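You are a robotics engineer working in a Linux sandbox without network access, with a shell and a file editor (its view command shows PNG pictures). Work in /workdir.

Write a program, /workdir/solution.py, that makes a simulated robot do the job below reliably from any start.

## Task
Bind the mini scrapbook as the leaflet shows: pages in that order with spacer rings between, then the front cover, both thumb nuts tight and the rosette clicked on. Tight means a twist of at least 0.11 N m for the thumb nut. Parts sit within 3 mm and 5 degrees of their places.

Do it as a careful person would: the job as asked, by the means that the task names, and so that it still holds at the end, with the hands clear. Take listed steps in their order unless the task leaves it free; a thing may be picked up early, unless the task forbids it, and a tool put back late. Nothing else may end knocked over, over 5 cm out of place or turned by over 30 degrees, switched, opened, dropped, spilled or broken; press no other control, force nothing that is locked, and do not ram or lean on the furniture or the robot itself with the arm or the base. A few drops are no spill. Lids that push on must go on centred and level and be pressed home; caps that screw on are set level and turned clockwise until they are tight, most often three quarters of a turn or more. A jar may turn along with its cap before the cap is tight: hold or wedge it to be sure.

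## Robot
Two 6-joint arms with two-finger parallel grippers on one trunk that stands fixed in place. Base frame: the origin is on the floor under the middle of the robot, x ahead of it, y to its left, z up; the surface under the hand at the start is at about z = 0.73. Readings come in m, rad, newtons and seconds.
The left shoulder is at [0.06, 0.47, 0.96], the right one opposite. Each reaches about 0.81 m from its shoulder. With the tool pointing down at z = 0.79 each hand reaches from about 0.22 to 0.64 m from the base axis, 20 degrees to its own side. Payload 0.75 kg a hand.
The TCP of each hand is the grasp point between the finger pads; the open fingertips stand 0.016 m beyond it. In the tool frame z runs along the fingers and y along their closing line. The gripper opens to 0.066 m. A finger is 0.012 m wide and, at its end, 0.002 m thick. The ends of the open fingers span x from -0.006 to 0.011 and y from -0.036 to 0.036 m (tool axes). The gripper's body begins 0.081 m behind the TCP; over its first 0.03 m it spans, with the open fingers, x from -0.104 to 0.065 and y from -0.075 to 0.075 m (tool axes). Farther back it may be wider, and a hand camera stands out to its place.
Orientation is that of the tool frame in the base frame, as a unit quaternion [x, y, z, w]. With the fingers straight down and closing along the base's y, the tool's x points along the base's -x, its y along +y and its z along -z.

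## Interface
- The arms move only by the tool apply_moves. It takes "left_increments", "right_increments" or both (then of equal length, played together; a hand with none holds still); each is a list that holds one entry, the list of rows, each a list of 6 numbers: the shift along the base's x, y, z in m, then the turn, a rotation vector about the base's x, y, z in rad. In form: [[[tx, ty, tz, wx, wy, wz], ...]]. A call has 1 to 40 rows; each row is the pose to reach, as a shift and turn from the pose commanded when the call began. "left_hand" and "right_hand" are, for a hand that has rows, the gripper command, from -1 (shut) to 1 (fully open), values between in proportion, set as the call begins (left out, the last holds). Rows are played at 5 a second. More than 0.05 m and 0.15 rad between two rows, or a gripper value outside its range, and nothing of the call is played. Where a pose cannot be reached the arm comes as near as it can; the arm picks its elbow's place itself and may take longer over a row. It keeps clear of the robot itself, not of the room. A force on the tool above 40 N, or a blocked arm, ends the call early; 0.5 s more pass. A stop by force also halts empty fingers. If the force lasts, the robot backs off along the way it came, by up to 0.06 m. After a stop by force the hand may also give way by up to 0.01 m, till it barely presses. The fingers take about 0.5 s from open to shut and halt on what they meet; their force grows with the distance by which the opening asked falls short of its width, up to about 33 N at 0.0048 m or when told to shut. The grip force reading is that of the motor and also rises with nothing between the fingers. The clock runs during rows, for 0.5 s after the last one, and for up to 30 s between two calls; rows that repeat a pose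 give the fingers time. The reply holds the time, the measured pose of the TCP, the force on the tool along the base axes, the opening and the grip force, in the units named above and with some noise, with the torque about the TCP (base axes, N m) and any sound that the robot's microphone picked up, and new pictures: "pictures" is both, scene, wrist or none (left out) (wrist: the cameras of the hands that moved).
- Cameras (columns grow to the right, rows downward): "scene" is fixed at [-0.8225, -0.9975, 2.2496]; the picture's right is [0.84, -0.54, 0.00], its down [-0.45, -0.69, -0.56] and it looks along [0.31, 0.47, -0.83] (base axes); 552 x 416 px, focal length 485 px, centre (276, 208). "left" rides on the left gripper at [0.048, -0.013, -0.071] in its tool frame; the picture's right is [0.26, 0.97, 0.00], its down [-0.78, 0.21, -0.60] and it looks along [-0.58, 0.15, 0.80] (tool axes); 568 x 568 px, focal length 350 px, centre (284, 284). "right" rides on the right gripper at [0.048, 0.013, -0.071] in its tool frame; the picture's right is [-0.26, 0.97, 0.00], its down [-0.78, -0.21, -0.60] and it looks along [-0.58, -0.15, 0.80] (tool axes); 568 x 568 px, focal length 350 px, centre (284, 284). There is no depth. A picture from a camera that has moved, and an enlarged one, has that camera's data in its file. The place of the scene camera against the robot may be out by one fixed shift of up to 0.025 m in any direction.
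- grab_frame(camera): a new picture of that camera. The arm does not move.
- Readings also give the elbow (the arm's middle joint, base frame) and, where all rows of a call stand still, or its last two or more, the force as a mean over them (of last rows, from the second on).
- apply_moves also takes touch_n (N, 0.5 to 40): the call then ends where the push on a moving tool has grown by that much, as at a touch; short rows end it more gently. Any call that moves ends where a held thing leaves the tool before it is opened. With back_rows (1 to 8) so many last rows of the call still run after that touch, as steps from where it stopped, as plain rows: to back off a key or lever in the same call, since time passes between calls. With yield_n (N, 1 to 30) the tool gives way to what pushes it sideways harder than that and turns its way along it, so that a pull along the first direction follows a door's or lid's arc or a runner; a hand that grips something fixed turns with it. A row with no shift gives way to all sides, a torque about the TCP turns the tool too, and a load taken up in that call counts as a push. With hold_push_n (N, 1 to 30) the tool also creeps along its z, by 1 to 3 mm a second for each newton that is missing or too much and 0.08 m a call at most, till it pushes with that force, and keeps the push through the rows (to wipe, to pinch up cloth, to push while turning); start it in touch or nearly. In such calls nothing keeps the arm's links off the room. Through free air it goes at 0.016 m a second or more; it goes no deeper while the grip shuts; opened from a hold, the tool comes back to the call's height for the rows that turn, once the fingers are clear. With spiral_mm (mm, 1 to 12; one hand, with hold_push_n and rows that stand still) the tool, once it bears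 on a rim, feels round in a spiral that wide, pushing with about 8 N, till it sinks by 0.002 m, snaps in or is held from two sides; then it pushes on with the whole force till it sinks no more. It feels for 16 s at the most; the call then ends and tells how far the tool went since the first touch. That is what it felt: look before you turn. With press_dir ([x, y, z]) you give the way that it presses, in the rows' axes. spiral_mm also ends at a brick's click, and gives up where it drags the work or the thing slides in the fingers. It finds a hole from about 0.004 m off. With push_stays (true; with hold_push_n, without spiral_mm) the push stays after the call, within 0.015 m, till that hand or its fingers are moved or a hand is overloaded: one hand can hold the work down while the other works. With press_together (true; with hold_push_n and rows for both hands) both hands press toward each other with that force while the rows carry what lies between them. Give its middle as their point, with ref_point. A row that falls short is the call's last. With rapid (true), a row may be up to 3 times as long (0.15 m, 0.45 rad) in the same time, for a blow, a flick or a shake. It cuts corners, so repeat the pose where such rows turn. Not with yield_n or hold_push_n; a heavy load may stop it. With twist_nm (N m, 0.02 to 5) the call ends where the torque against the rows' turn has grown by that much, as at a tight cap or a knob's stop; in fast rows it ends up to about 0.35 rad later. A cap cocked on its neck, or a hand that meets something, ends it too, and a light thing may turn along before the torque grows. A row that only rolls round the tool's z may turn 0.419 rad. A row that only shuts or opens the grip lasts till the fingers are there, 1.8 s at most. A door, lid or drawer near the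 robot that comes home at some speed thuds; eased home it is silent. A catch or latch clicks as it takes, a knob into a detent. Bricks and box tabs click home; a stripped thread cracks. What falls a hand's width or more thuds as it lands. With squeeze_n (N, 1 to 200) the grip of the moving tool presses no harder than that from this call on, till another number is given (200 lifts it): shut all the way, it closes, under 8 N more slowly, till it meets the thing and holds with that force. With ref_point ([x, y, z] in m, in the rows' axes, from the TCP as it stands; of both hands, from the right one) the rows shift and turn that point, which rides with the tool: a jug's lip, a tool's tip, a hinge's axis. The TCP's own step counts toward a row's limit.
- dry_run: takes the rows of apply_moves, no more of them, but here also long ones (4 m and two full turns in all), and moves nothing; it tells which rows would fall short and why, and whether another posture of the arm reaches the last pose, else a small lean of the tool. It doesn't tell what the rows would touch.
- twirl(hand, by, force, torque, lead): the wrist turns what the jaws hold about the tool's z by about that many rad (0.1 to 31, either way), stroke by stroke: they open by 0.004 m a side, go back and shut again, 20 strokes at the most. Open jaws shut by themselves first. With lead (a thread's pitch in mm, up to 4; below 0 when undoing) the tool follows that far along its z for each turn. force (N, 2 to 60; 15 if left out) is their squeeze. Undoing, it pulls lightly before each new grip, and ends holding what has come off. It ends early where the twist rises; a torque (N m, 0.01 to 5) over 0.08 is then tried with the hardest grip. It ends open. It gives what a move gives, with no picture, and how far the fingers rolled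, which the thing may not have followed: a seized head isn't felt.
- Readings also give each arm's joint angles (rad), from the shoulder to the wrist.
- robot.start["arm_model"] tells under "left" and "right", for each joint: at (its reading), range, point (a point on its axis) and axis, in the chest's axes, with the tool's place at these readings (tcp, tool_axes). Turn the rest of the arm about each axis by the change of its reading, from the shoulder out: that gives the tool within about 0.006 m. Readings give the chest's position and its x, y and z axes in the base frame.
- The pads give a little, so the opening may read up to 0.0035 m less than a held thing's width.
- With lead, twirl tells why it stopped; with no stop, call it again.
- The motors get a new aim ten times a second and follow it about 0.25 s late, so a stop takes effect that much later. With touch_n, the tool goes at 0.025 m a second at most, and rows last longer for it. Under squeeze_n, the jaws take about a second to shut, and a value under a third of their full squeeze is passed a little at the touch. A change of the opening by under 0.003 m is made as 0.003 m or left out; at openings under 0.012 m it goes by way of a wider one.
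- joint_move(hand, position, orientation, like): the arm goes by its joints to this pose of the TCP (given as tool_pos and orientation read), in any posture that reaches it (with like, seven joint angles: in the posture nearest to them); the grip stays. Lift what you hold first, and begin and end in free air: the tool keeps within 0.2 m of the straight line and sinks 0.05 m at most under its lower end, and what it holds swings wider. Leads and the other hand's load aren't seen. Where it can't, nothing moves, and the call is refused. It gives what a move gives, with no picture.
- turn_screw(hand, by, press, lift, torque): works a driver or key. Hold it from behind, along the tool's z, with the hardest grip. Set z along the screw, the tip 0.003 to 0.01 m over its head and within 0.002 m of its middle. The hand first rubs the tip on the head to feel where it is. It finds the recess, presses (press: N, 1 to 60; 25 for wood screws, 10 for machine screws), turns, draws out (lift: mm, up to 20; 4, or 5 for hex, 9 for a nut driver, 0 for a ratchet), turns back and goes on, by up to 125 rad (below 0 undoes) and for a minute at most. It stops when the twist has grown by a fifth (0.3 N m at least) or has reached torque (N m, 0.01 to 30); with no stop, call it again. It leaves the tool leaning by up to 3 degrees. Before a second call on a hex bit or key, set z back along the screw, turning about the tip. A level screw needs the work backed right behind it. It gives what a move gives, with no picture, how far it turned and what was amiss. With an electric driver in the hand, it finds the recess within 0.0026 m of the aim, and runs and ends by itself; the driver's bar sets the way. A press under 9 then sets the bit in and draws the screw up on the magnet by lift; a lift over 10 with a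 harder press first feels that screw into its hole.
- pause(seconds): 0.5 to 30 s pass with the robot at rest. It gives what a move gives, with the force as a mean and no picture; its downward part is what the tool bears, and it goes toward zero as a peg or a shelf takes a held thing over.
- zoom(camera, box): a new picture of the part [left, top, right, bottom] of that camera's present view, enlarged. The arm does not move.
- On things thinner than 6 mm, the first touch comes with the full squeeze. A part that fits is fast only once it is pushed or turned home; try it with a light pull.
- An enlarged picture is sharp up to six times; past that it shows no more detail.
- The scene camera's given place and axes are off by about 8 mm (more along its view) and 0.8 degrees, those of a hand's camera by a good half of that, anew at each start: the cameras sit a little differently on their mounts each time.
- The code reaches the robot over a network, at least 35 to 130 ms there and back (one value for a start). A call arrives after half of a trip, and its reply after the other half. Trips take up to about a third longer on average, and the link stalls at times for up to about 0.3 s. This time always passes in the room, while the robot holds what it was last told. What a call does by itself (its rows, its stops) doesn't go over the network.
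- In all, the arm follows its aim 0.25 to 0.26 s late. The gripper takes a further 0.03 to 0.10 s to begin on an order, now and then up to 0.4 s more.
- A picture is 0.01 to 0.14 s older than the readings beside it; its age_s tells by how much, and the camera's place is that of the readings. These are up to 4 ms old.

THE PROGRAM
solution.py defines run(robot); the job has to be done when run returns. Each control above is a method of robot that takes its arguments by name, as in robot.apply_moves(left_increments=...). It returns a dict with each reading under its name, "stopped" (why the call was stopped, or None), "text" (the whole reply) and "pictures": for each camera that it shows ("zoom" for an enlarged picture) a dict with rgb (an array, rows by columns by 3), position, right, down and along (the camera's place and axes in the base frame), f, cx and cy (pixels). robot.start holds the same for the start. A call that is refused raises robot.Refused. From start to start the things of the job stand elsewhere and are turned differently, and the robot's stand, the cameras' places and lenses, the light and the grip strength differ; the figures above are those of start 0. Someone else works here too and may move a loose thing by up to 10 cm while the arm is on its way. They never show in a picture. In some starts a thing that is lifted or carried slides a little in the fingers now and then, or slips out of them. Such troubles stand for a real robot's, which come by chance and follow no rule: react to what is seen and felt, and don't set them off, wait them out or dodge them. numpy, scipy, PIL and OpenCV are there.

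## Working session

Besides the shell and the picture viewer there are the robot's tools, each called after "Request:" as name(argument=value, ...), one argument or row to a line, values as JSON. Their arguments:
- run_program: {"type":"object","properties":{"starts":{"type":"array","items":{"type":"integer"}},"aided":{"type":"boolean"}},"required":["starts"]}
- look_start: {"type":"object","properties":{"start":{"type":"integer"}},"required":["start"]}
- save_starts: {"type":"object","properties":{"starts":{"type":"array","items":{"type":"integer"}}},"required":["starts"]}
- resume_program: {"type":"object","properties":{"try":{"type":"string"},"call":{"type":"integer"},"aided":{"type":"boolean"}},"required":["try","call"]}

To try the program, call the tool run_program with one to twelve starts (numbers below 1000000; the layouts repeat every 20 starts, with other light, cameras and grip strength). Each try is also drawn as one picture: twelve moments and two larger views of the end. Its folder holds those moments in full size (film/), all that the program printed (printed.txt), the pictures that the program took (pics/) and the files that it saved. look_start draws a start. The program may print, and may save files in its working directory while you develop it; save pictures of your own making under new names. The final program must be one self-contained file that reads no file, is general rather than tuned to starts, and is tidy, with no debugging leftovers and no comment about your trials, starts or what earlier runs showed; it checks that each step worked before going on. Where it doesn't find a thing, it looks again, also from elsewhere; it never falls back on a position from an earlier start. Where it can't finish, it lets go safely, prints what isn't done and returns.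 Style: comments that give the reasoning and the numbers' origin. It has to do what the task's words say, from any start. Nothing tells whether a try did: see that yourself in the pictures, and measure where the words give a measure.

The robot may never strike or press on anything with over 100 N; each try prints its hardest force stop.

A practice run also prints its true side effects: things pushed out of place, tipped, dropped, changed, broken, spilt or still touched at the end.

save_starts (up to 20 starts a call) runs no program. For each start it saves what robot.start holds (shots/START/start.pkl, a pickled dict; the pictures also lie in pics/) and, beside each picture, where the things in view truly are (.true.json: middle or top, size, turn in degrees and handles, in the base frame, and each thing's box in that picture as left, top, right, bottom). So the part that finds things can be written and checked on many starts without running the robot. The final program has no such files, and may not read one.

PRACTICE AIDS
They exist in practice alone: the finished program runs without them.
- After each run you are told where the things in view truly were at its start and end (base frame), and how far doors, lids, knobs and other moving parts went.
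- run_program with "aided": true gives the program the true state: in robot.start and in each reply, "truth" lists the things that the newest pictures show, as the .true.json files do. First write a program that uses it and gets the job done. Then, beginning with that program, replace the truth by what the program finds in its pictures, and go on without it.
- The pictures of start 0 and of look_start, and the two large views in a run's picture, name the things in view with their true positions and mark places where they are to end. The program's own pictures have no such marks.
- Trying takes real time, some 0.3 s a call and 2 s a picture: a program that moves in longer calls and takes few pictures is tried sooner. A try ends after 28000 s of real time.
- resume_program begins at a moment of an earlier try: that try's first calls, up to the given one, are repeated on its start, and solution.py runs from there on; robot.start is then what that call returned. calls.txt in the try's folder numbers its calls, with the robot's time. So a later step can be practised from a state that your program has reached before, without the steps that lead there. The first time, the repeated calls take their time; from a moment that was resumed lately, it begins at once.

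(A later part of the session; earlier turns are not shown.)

```bash
cd /workdir && python3 dev/lift.py 034_start6 034_start15 034_start9 034_start35 034_start0 034_start1; cat runs/034_start1/log.txt | cut -c1-220 | tail -80
```

```text
start6 n 36 dry 1 bad 0 lean 31 got 68/69 z 0.3+-2.1 end (547, -19, 804, 90, 1) 
   lift ....11.............................. tilt 1...11..........11.........1.1...1.1 open ....................................
start6 n 29 dry 2 bad 0 lean 24 got 90/92 z 0.5+-1.9 end (510, -19, 804, -6, 0) 
   lift ............................. tilt 231311..1.....511.1.13.11.... open .............................
start15 n 36 dry 2 bad 0 lean 29 got 67/69 z 1.2+-1.7 end (549, 31, 804, 92, 1) 
   lift .................................... tilt .11.2.1.........111.11.....111...1.1 open .....2................1...........1.
start15 n 33 dry 2 bad 0 lean 20 got 71/69 z 0.6+-1.9 end (508, 31, 804, 96, 0) 
   lift ................................. tilt .21.112.1.11....1.11.1........... open .................................
start9 n 39 dry 9 bad 0 lean 29 got 67/68 z 0.7+-2.4 end (547, -19, 804, 83, 0) 
   lift 12.2........1........2.21..1........1.. tilt 1312..1.1...1........4121..21...1...... open .......................................
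start9 n 32 dry 3 bad 0 lean 20 got 69/69 z 0.6+-2.0 end (509, -19, 804, 165, 0) 
   lift ................................ tilt 3.211.1.1..........1.1...1..1... open ................................
start35 n 40 dry 5 bad 0 lean 29 got 67/69 z 0.8+-2.1 end (548, 31, 804, 100, 0) 
   lift ...1..............1..................... tilt 12122.112.1....1..4223....1.1........... open ....2...12..............................
start35 n 29 dry 1 bad 0 lean 25 got 90/91 z 0.7+-2.3 end (548, 31, 804, 100, 0) 
   lift ............................. tilt .....111......1..11......11.. open .............................
start0 n 28 dry 0 bad 0 lean 18 got 90/91 z 0.2+-1.5 end (497, 31, 804, 121, 0) 
   lift .........................1.. tilt 311..121...1.11.1211.....1.. open ............................
start0 n 25 dry 0 bad 0 lean 10 got 108/114 z 0.1+-1.8 end (460, 32, 804, 99, 0) 
   lift ......................... tilt 11.11.1211111111......... open .........................
start1 n 22 dry 0 bad 0 lean 10 got 112/114 z 1.0+-1.2 end (446, -19, 804, 62, 0) 
   lift ...................... tilt ...................... open ......................
start1 n 53 dry 0 bad 0 lean 3 got 1/23 z 0.4+-1.1 end (448, -19, 804, 60, 0) 
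   lift ..........................1.......................... tilt 1..2.1............................................... open .....................................................
 457.0    r desc [-1.2 -0.4 35. ] -0.1 [-6.9 -7.4  1.3] w 34.0 lead -6.6 []
 458.4    r desc [-0.1  0.9 24.8] -0.1 [2.  2.1 3.1] w 34.0 lead -4.8 []
 459.8    r desc [-0.1  1.  12.7] -0.1 [1.3 3.3 3.9] w 34.0 lead -4.8 []
 461.1    r desc [-0.1  0.6  4.7] -0.1 [1.5 2.2 3.9] w 34.0 lead -4.4 []
 461.9    r desc [-0.1  0.5  1.8] -0.1 [1.6 2.2 3.9] w 34.0 lead -4.3 []
 462.7    r desc [-0.2  0.7  0.6] -0.1 [1.4 2.6 3.8] w 34.0 lead -4.3 []
 462.7 > tighten right thumb nut
 464.4  back 0.3 -0.1 z0.6 az 87 lean 3 w 28.1 g 0 tw 0.01 e [ -1 -15 -11   4   8  -7] [(448, -19, 804, 60, 0), (410, -19, 804, 60, 0)]
 466.1 TEXT stopped in row 5 (right hand): the torque grew by the amount asked; the commanded pose is now the measured one
 467.0 turn -0.6 0.5 z0.7 az 82 lean 2 w 15.8 g 25 tw -0.02 e [  0 -17  -1  -1  -4   6] [(447, -19, 804, 62, 0), (409, -19, 804, 61, 0)]
 468.2  back 0.5 -1.3 z0.5 az 65 lean 3 w 28.1 g 0 tw -0.00 e [  4 -15 -10  -4  -1  12] [(447, -19, 804, 62, 0), (409, -19, 804, 61, 0)]
 470.6 turn -0.7 0.1 z-1.2 az 42 lean 2 w 16.2 g 25 tw -0.06 e [  2 -10   4  -8  -4  10] [(448, -19, 804, 60, 0), (410, -19, 804, 60, 0)]
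 472.1  back 0.8 0.4 z2.0 az 64 lean 3 w 28.1 g 0 tw 0.02 e [ -2 -18   1   2  -5  -9] [(448, -19, 804, 60, 0), (410, -19, 804, 60, 0)]
 474.5 turn 0.5 0.2 z-0.4 az 41 lean 3 w 15.8 g 25 tw -0.06 e [ 0 -7 -1 -2  5  1] [(448, -19, 804, 61, 0), (410, -19, 804, 60, 0)]
 475.9  back -0.0 1.2 z1.2 az 64 lean 3 w 28.1 g 0 tw 0.05 e [ -4 -12 -13   3   5 -10] [(448, -19, 804, 61, 0), (410, -19, 804, 60, 0)]
 478.4 turn -0.1 0.1 z0.8 az 41 lean 3 w 15.8 g 25 tw -0.05 e [ 1 -7  5 -5 -5  4] [(448, -19, 804, 60, 0), (410, -19, 804, 60, 0)]
 479.9  back 0.7 0.3 z0.6 az 64 lean 3 w 28.1 g 0 tw -0.00 e [ -2 -18  -2   0  -1  -7] [(448, -19, 804, 60, 0), (410, -19, 804, 60, 0)]
 482.3 turn 0.2 0.2 z-1.4 az 41 lean 3 w 15.8 g 25 tw -0.03 e [  1 -12   7  -5  -3   4] [(448, -19, 804, 60, 0), (410, -19, 804, 60, 0)]
 483.8  back -0.1 -0.3 z0.1 az 64 lean 2 w 28.1 g 0 tw 0.04 e [ -2 -17  -6   4   1 -11] [(448, -19, 804, 60, 0), (410, -19, 804, 60, 0)]
 486.2 turn -0.1 -0.2 z-1.5 az 41 lean 2 w 15.8 g 25 tw -0.05 e [  1 -11   6  -6  -3   5] [(448, -19, 804, 60, 0), (410, -19, 804, 60, 0)]
 487.6  back -0.5 -0.0 z-0.0 az 64 lean 2 w 28.1 g 0 tw -0.01 e [ -1 -19  -5   0  -2  -7] [(448, -19, 804, 60, 0), (410, -19, 804, 60, 0)]
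 490.0 turn -0.1 -0.2 z-1.5 az 41 lean 2 w 15.8 g 26 tw -0.02 e [  2 -11   6  -6  -2   7] [(448, -19, 804, 60, 0), (410, -19, 804, 60, 0)]
 491.5  back -0.6 0.1 z0.0 az 64 lean 2 w 28.1 g 0 tw -0.03 e [ -2 -19  -5   2  -2  -9] [(448, -19, 804, 60, 0), (410, -19, 804, 60, 0)]
 493.9 turn -0.2 0.0 z-1.5 az 42 lean 2 w 16.2 g 25 tw -0.04 e [  2 -10   2  -8   1  10] [(448, -19, 804, 60, 0), (410, -19, 804, 60, 0)]
 495.5  back -0.4 -0.2 z0.9 az 64 lean 2 w 28.1 g 0 tw -0.01 e [ -2 -17  -7   3  -1  -3] [(448, -19, 804, 60, 0), (410, -19, 804, 60, 0)]
 498.0 turn -0.2 0.1 z-0.2 az 41 lean 3 w 15.8 g 26 tw -0.02 e [ 0 -8  1 -2  0  0] [(448, -19, 804, 60, 0), (410, -19, 804, 60, 0)]
 498.0 < tighten False
 499.0   width 29.8 -> 30.0 force 0.2
 499.0 > seated right thumb nut
 501.7 PIC 38
 501.7    r see thumb nut 0.96 [ 0.7 -0.6 -1.3] 0.8
 501.7    r see back cover 0.82 [-0.1  0.1 -0.2] 0.1
 501.7 < seated True
 501.7 > stance right thumb nut
 503.6    r desc [-1.4 -1.2 34.7] 0.1 [-5.7 -7.4  1.7] w 34.0 lead -6.9 []
 505.0    r desc [-0.1  0.6 25.6] 0.1 [1.8 3.2 3.4] w 34.0 lead -4.0 []
 506.4    r desc [ 0.2  0.7 13.4] 0.0 [1.4 3.3 4. ] w 34.0 lead -4.2 []
 507.7    r desc [-0.1  0.5  3.8] 0.2 [2.7 3.  3.8] w 34.0 lead -4.7 []
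 508.5    r desc [0.1 0.2 2.1] 0.1 [2.2 3.1 3.9] w 34.0 lead -4.1 []
 509.3    r desc [0.2 0.3 1. ] 0.1 [2.5 2.9 4.4] w 34.0 lead -4.0 []
 509.3 > tighten right thumb nut
 511.1  back 0.1 0.6 z1.1 az 87 lean 3 w 28.1 g 0 tw 0.02 e [ -2 -14 -11   2   4  -5] [(448, -19, 804, 60, 0), (410, -19, 804, 60, 0)]
 512.9 TEXT stopped in row 5 (right hand): the torque grew by the amount asked; the commanded pose is now the measured one
 513.7 turn -0.8 0.6 z1.3 az 82 lean 3 w 15.8 g 25 tw -0.00 e [  1 -17  -3  -3  -3   4] [(448, -19, 804, 62, 0), (410, -19, 804, 61, 0)]
 515.0  back 1.3 -1.5 z0.9 az 64 lean 3 w 28.1 g 0 tw -0.03 e [  4 -16 -11  -4  -1   7] [(447, -19, 804, 62, 0), (409, -19, 804, 61, 0)]
 517.4 turn -0.8 0.2 z-1.5 az 41 lean 3 w 15.8 g 25 tw -0.03 e [ -1 -10   4  -2  -5   4] [(447, -19, 804, 61, 0), (409, -19, 804, 60, 0)]
 518.9  back -0.0 0.5 z0.8 az 64 lean 3 w 28.1 g 0 tw 0.02 e [ -2 -16  -7   1  -1  -8] [(448, -19, 804, 61, 0), (410, -19, 804, 60, 0)]
 521.4 turn 0.4 0.1 z-0.8 az 41 lean 3 w 15.8 g 24 tw -0.02 e [ 1 -8  2 -6  2  7] [(448, -19, 804, 61, 0), (410, -19, 804, 60, 0)]
 523.0  back -0.1 0.2 z0.1 az 64 lean 3 w 28.1 g 0 tw -0.01 e [ -3 -15 -11   3   4  -7] [(448, -19, 804, 61, 0), (410, -19, 804, 60, 0)]
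 525.5 turn -0.4 0.2 z-1.3 az 41 lean 3 w 15.8 g 25 tw -0.06 e [  2 -11   5  -9  -3   6] [(448, -19, 804, 61, 0), (410, -19, 804, 60, 0)]
 526.9  back -1.1 -0.2 z-0.8 az 64 lean 3 w 28.1 g 0 tw -0.01 e [ -1 -18 -10   1  -1  -7] [(448, -19, 804, 61, 0), (410, -19, 804, 60, 0)]
 529.4 turn -0.6 -0.2 z-1.0 az 42 lean 3 w 15.8 g 24 tw -0.04 e [  2 -10   3  -7  -4  10] [(448, -19, 804, 60, 0), (410, -19, 804, 60, 0)]
 530.8  back 0.3 -0.1 z-0.7 az 64 lean 3 w 28.1 g 0 tw 0.03 e [ -2 -18 -10   2   6  -8] [(448, -19, 804, 60, 0), (410, -19, 804, 60, 0)]
 533.2 turn -1.1 0.2 z-1.8 az 42 lean 3 w 16.2 g 25 tw -0.09 e [  0 -11   2  -4  -5   7] [(448, -19, 804, 60, 0), (410, -19, 804, 60, 0)]
 534.7  back 0.1 0.3 z-0.2 az 64 lean 3 w 28.1 g 0 tw -0.01 e [ -3 -17 -12   4   5 -10] [(448, -19, 804, 60, 0), (410, -19, 804, 60, 0)]
 537.1 turn -1.3 -0.1 z-1.3 az 42 lean 3 w 16.2 g 25 tw -0.07 e [ 0 -9 -1 -4 -4  9] [(448, -19, 804, 60, 0), (410, -19, 804, 60, 0)]
 538.7  back 0.4 0.1 z1.7 az 64 lean 3 w 28.1 g 0 tw -0.02 e [ -3 -18  -4   3  -4  -8] [(448, -19, 804, 60, 0), (410, -19, 804, 60, 0)]
 541.2 turn 0.3 0.1 z-0.5 az 41 lean 3 w 15.8 g 25 tw -0.01 e [ 2 -7 -4 -7  6  3] [(448, -19, 804, 60, 0), (410, -19, 804, 60, 0)]
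 542.8  back 0.6 -0.0 z2.1 az 64 lean 3 w 28.1 g 0 tw 0.02 e [ -3 -14 -10   2   3  -3] [(448, -19, 804, 60, 0), (410, -19, 804, 60, 0)]
 545.2 turn 0.4 -0.0 z0.4 az 41 lean 3 w 15.8 g 26 tw -0.05 e [-1 -7  1 -1  0  0] [(448, -19, 804, 60, 0), (410, -19, 804, 60, 0)]
 545.2 < tighten False
 546.4   width 29.8 -> 30.0 force 0.1
 546.4 > seated right thumb nut
 549.1 TRUTH nut(448,-19,804|61|0)
 549.1 PIC 39
 549.1    r see thumb nut 0.95 [ 0.1 -0.4 -1.3] 0.8
 549.1    r see back cover 0.32 [ 0.3 -0.3  0. ] 0.0
 549.1 < seated True
 549.1 Traceback (most recent call last):
  File "solution.py", line 1843, in run
    for nut,hole in zip(job.nuts,HOLES[::-1]): job.screw(nut.assign(job.back,hole+.051*EZ,POST_TOP))
                                               ~~~~~~~~~^^^^^^^^^^^^^^^^^^^^^^^^^^^^^^^^^^^^^^^^^^^^
  File "solution.py", line 1816, in g
    log('>',name,*[getattr(x,'name',getattr(x,'side','')) for x in a]); r=f(self,*a,**k)
                                                                          ~^^^^^^^^^^^^^
  File "solution.py", line 1685, in screw
    raise Unfinished("a thumb nut would not come tight")
sol.Unfinished: a thumb nut would not come tight

 550.6   width 42.0 -> 41.9 force 0.0
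```

```bash
cd /workdir && wc -l src/*.py && cat src/f_work.py
```

```text
   79 src/a_geom.py
  475 src/b_vision.py
  107 src/c_find.py
  509 src/d_arm.py
  174 src/e_job.py
  359 src/f_work.py
   54 src/z_run.py
 1757 total
class Job(Bench):
    def plan(self, part):
        """The arm, and its grip in the part's frame, that lean least and have room."""
        options = []
        for arm in self.arms:
            if isinstance(part, Sheet):
                pairs = [(0, part.place, part.seat)]
            else:
                # A round part is taken and brought from whichever side suits.
                seat = flat_pose(*part.seat[:3, 3], arm.bearing(part.seat[:3, 3]) - 0.1 * arm.sign)
                pairs = [(turn, flat_pose(*part.place[:3, 3], arm.bearing(part.place[:3, 3]) + turn), seat)
                         for turn in np.arange(-1.5, 1.6, 0.25)]
            for turn, place, seat in pairs:
                for lean in np.arange(0.1, MAX_LEAN, 0.02):
                    grip = part.grip(arm.sign, lean)
                    if arm.can_take(seat @ grip) and arm.can_take(place @ grip):
                        opening = part.width + 0.6 * (part.opening - part.width)
                        cramped = max(1 - self.room(arm, place @ grip, opening, part) / 0.008, 0)
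                        cost = lean + 0.05 * abs(turn) + cramped + 0.02 * self.other(arm).parked
                        options.append((cost, arm, grip, place, seat))
                        break
        if not options:
            raise Unfinished(f"the {part.name} lies out of reach")
        _, arm, grip, part.place, seat = min(options, key=lambda option: option[0])
        part.slot = inv(part.carrier.place) @ seat
        return arm, grip

    def pick(self, part):
        """Finds the part, takes it and lifts it; gives the arm that has it."""
        for attempt in range(8):
            if part.place is None:
                self.search(part)
            arm, grip = self.plan(part)
            planned = part.place
            self.travel(arm, raised(planned @ grip, APPROACH), step=0.04, width=part.opening)
            view = arm.picture(part.corners(planned))
            if not self.see(arm, view, part, planned, lying(part, *((1.5, 3) if attempt else (0.5, 1)))):
                self.search(part)
                continue
            if not isinstance(part, Sheet):
                part.place = flat_pose(*np.maximum(part.place[:3, 3], (-1, -1, 0)), yaw_of(planned))
            # The wrist alone steers only a few millimetres.
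            if norm((part.place @ grip - planned @ grip)[:3, 3]) > 4 * MM:
                continue
            point, _ = part.hold(arm.sign)
            if not arm.descend(part.place @ grip, apply(inv(grip), point), 0.5 * MM, 1.2 * MM):
                continue
            arm.set_width(part.shut, squeeze_n=part.squeeze)
            # The jaws centre what they close on.
            held = inv(arm.tool) @ part.place
            arm.load, arm.held = part, pose(-apply(held, point)[1] * EY) @ held
            if arm.holding:
                if part.shows_depth:
                    self.measure(arm, arm.picture(part.corners(part.place)), resting=True)
                arm.move(raised(arm.tool, APPROACH), step=0.01, rest=0)
            if arm.holding:
                self.origin, part.place = part.place, None
                return arm
            self.release(arm)
            arm.move(raised(arm.tool, max(TRAVEL / 2 - arm.tool[2, 3], 0.01)), step=0.015)
        raise Unfinished(f"the {part.name} could not be picked up")

    def release(self, arm):
        arm.set_width(min(arm.load.width + 0.012, OPENING))
        arm.load = None

    def measure(self, arm, view, resting=False):
        """Finds the load between the pads, where it may have slid or pivoted.

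        A small part's distance from the camera does not show well. So it is taken to have
        slid level while it still rests on its stand, and straight up or down after that.
        """
        part, tool = arm.load, arm.tool
        pads = pose(apply(tool, PAD), rot(yaw_of(tool @ pose(turn=rot(np.pi / 2 * EZ))) * EZ))
        slip = doubts((0.3, 2, 2), (4, 0.5, 0.5))[:, [1, 3, 2, 0, 4, 5] if resting else [2, 3, 1, 0, 4, 5]]
        slip[:, 2] *= 0.5 * isinstance(part, Sheet)
        slip[:, 1:] *= part.shows_depth
        known, guess = part.place, tool @ arm.held
        seen = self.see(arm, view, part, guess, adjoint(inv(guess) @ pads) @ slip)
        if seen:
            arm.held = inv(tool) @ part.place
        part.place = known
        return seen

    def see_load(self, arm):
        """Measures the part in the hand and the pin that it goes on."""
        part = arm.load
        tips = [apply(part.seat, part.key + part.lead_in * EZ)] if part is self.rosette else \
            apply(self.back.place, HOLES + POST_TOP * EZ)
        view = arm.picture(np.vstack([part.corners(arm.tool @ arm.held), tips]))
        seen = self.measure(arm, view)
        part.place = arm.tool @ arm.held
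        if part.carrier is self.back:
            self.see_posts(arm, view)
        else:
            self.see(arm, view, part.carrier, part.carrier.place, doubts((2, 2, 0), (0, 0, 0)))
        part.place = None
        return seen

    def seating(self, arm, height):
        """The tool's pose that has its load that high over the seat, as level as reach allows."""
        part = arm.load
        tool = raised(part.seat, height) @ inv(arm.held)
        pivot = pose(apply(tool @ arm.held, part.key))
        for _ in range(30):
            lean = np.pi - tilt_of(tool)
            if lean < MAX_LEAN + 0.03 and arm.reaches(raised(tool, APPROACH), slack=0.015):
                break
            way = -1 if lean < MAX_LEAN else 1
            tool = pivot @ pose(turn=rot(0.02 * way * tool[:3, 1])) @ inv(pivot) @ tool
        return tool

    def thread(self, arm):
        """Brings the part in the hand on to its pin; False if it is lost or will not go."""
        part, unseen = arm.load, 0
        for offset in TRIES:
            top = self.seating(arm, part.lead_in)
            self.travel(arm, raised(top, 0.022), max(top[2, 3] + 0.035, TRAVEL), step=0.04)
            if not arm.holding:
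                return False
            unseen += not self.see_load(arm)
            hover, top = top, self.seating(arm, part.lead_in)
            # A ring binds on the post from about 10 degrees on.
            if unseen > 2 or tilt_of(top @ arm.held) > np.radians(9):
                return False
            if norm((top - hover)[:2, 3]) > 4 * MM or norm(rotvec(top[:3, :3] @ hover[:3, :3].T)) > 0.06:
                continue
            top = pose(rot(arm.bearing(top[:3, 3]) * EZ) @ offset) @ top
            key = apply(arm.held, part.key)
            play = 0.02 if isinstance(part, Sheet) else 1
            if not arm.descend(top, key, 2.5 * MM, 0.6 * MM, play, 6 * MM):
                continue
            arm.heard = ""
            sunk = arm.sink(raised(top, -part.entry), key, 4.5 * MM, 4 * MM)
            # What may have caught is never lifted again, since the book would come with it.
            if part.catches and (sunk or arm.snapped):
                return True
            # The hand also sinks if the part gives way in it, so the part itself is measured.
            if arm.holding:
                self.see_load(arm)
                miss = apply(arm.tool @ arm.held, part.key) - apply(part.seat, part.key)
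                trace('in', miss - part.lead_in * EZ, 0, arm)
                if miss[2] < part.lead_in - part.entry / 2 and norm(miss[:2]) < 3 * MM:
                    return True
        return False

    def put_down(self, arm):
        """Lays the load on the mat, or a sheet back where it came from."""
        part, place = arm.load, self.origin
        if not isinstance(part, Sheet):
            spots = plan_points((-0.1, -0.28), (0.11, 0.29), 0.0, 0.02).reshape(-1, 3)
            room = np.min([thing.distance(spots) for thing in self.things()], axis=0)
            spot = min(spots[room > min(0.03, 0.9 * room.max())], key=lambda spot: norm(spot - place[:3, 3]))
            place = flat_pose(*spot, yaw_of(place))
        tool = place @ part.grip(arm.sign, np.pi - tilt_of(arm.tool))
        lowest = min(part.corners(tool @ arm.held)[:, 2].min() - place[2, 3],
                     apply(tool, hand_points(part.width))[:, 2].min())
        tool = raised(tool, 2 * MM - lowest)
        self.travel(arm, raised(tool, APPROACH))
        arm.sink(tool, np.zeros(3), 5 * MM, 10 * MM)
        self.release(arm)
        arm.move(raised(arm.tool, APPROACH), step=0.012)
        part.place = place

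    def berth(self, part):
        """Where to let a part go. The jig leaves a sheet 1 mm all round, but only half of
        that at its tab, so it goes a little toward the posts and is turned to meet them."""
        if not isinstance(part, Sheet):
            return part.seat
        x, y, _ = apply(self.back.place, part.key) - JIG
        return flat_pose(JIG[0], JIG[1] + 0.6 * MM, part.seat[2, 3], np.arctan2(-x, y))

    def lower(self, arm):
        """Takes a threaded sheet or ring down the posts and lets it go."""
        part, key = arm.load, apply(arm.held, arm.load.key)
        if isinstance(part, Sheet):
            tool = self.berth(part) @ inv(part.seat) @ self.seating(arm, 2.5 * MM)
            if part.lead_in > 0.02:
                arm.sink(raised(tool, 12 * MM), key, 8 * MM, 12 * MM)
            arm.descend(tool, arm.held[:3, 3], 0, 0.6 * MM, 0.03, 5 * MM)
        else:
            # A ring slides down the last 25 mm by itself.
            arm.sink(self.seating(arm, min(0.025, part.lead_in - 7 * MM)), key, 8 * MM, 12 * MM)
        self.release(arm)

    def seated(self, arm, part):
        """Lifts the hand off the book and looks; None if the part is not there at all."""
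        tool, seat = arm.tool, part.seat
        if tool[2, 3] < TRAVEL - APPROACH:
            arm.move(raised(tool, APPROACH), step=0.012, rest=0)
        above = raised(tool, TRAVEL - tool[2, 3])
        # The camera looks ahead, so the hand backs off to see a sheet that lies under it.
        back = 0.06 if isinstance(part, Sheet) and arm is self.right else 0.0
        depth = 2 * part.shows_depth
        doubt = doubts((1.5, 1.5, depth), (depth, depth, 1.5))
        for aside in ((0, -back, 0), (-0.025, -back - 0.02, 0.015), (-0.02, 0.02 - back, 0.03)):
            arm.move(raised(arm.aim, max(TRAVEL - arm.aim[2, 3], 0)), pose(aside) @ above, rest=2)
            view = arm.picture(np.vstack([part.corners(seat), apply(self.back.place, HOLES + POST_TOP * EZ)]))
            seen = self.see(arm, view, part, seat, doubt[:, [2, 0, 1, 3, 4, 5]] if depth else doubt)
            self.see_posts(arm, view)
            if seen:
                miss = part.place[:3, 3] - seat[:3, 3]
                return norm(miss[:2]) < 3.5 * MM and miss[2] < 2 * MM and tilt_of(part.place) < part.slant
        return None

    def stack(self, part):
        """Puts a sheet or a ring on the posts."""
        for _ in range(5):
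            arm = self.pick(part)
            if self.thread(arm):
                self.lower(arm)
            elif arm.holding:
                self.put_down(arm)
                continue
            else:
                self.release(arm)
                part.place = self.origin
                if norm((arm.tool - part.seat)[:2, 3]) > 0.06:
                    continue
            grip = inv(arm.held)
            for _ in range(5):
                seated = self.seated(arm, part)
                if seated:
                    return
                if seated is None:
                    break
                self.nudge(arm, part, grip)
            else:
                break   # it is on the posts, and pulling it off would lift the book
        raise Unfinished(f"the {part.name} would not go on the posts")

    def nudge(self, arm, part, grip):
        """Frees a part that has caught on the jig by a light push downhill. A page that leans
        sideways may as well hang by its tab, so it is pushed toward the posts too."""
        x, y = part.place[:2, 2]
        way = np.array([x, y + abs(x)])
        # The fingertips stay over what lies under the part.
        self.regrip(arm, part, raised(self.berth(part), 4.5 * MM) @ grip, part.width - 4 * MM, 8)
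        # The wrist's play takes up 2 mm of the push.
        arm.steer(PAD, 0, 4.5 * MM * way / norm(way))
        self.release(arm)

    def regrip(self, arm, part, tool, width, squeeze):
        """Closes the jaws once more on a part that is on its pin."""
        self.travel(arm, raised(tool, APPROACH), width=min(part.width + 0.012, OPENING))
        arm.descend(tool, apply(inv(tool), part.seat[:3, 3]), 0, 0.5 * MM, 0.02, 8 * MM)
        arm.set_width(width, squeeze_n=squeeze)
        arm.load = part

    def mount(self, part):
        """Gets a nut or the rosette started on its pin; gives the arm, which still holds it."""
        for _ in range(5):
            arm = self.pick(part)
            if self.thread(arm):
                return arm
            if arm.holding:
                self.put_down(arm)
            else:
                self.release(arm)
                part.place = self.origin
        raise Unfinished(f"the {part.name} would not go on")

    def stance(self, arm, nut):
        """Brings the open jaws down round a nut, as upright as the arm can be."""
        for _ in range(3):
            tool = self.over(arm, nut.waist, arm.bearing(nut.waist), 0.04, slack=0.012) @ pose(-PAD)
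            self.travel(arm, raised(tool, APPROACH), step=0.02, width=0.034)
            if arm.descend(tool, PAD, 0.5 * MM, 1.5 * MM):
                break
        nut.stance = arm.angles

    def stroke(self, arm, nut, flats, **options):
        """Turns a nut by up to so many flats and gives how many; 0 if it cannot be gripped.

        The hand's height wavers by 4 mm, and pads that slid with it would ratchet the light
        book out of the jig. So they grip hard and bear down. The joints' lag shifts both
        ends of a stroke, so the aim takes up a share of the misses, and a stroke that begins
        too far off is played with open jaws.
        """
        for attempt in range(1, 10):
            stroke = arm.swing(nut.stance, nut.waist - nut.droop, nut.drift, flats)
            rows, turned = stroke[::2] if len(stroke) > 7 else stroke, len(stroke) // 2
            nearest = np.abs(rows - arm.angles).sum(1).argmin() if turned else 0
            if not (turned and attempt % 5 and
                    arm.sweep(rows[:max(nearest, 1)][::-1], nut.width + 0.01, rapid=True)):
                arm.set_width(nut.width + 0.012)
                self.stance(arm, nut)
                continue
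            before = apply(arm.tool, PAD) - nut.waist
            trace2(' back', arm, nut.waist)
            near = norm(before[:2]) < 3.5 * MM and abs(before[2]) < 5 * MM
            whole = arm.sweep(rows[1:], 0 if near else None, 8 * near, squeeze_n=60, **options)
            after = apply(arm.tool, PAD) - nut.waist
            trace2('turn', arm, nut.waist)
            share = 0.3 if near else 0.6
            nut.droop = (nut.droop + share * (before + after) / 2).clip(-0.012, 0.012)
            if whole and turned > 2:
                nut.drift = (nut.drift - share * (after - before) * (1, 1, 0) / turned).clip(-2 * MM, 2 * MM)
            if abs(arm.width - nut.width) < nut.give:
                return turned
        return 0

    def run_down(self, arm, nut):
        """Quick long strokes to half a turn short of the seat."""
        flats = round((nut.travel / nut.pitch - 0.5) * 2 * np.pi / FLAT)
        while flats > 0:
            flats -= self.stroke(arm, nut, min(flats, 6), rapid=True) or flats

    def tighten(self, arm, nut):
        """Slow strokes: first until the seat is felt, then three short ones past 0.11 N m.

        A weak hand's pads slip at 0.16 N m, too early for the stop that allows for the
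        joints' friction, so the plain reading at a stroke's end counts as well.
        """
        for twist, flats, needed, most in ((0.06, 3, 1, 10), (0.13, 1, 3, 8)):
            for _ in range(most):
                if not self.stroke(arm, nut, flats, twist_nm=twist):
                    return False
                needed -= "torque grew" in arm.heard or arm.twist > TIGHT
                if not needed:
                    break
            else:
                return False
        return True

    def screw(self, nut):
        """Puts a nut on its post and makes it tight."""
        arm, seated = self.nearest(nut.waist), None
        for _ in range(4):
            if seated is None:
                self.release(self.mount(nut))
                nut.place = raised(nut.seat, nut.travel)
            self.stance(arm, nut)
            if seated is None:
                self.run_down(arm, nut)
            tight = self.tighten(arm, nut)
            arm.set_width(nut.width + 0.012)
            seated = self.seated(arm, nut)
            if tight and seated:
                return
        raise Unfinished("a thumb nut would not come tight")

    def click(self, rosette):
        """Presses the rosette on to its stud until it is heard to snap."""
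        seated = False
        for _ in range(4):
            if not seated:
                arm = self.mount(rosette)
                tool, key = arm.tool, apply(arm.held, rosette.key)
            else:
                self.regrip(arm, rosette, tool, rosette.shut, rosette.squeeze)
            # Such fits take up to 25 N, and the robot stops at a reading of 40.
            arm.press(key, 30)
            self.release(arm)
            seated = self.seated(arm, rosette)
            if arm.snapped:
                return
        raise Unfinished("the rosette would not snap on")
```

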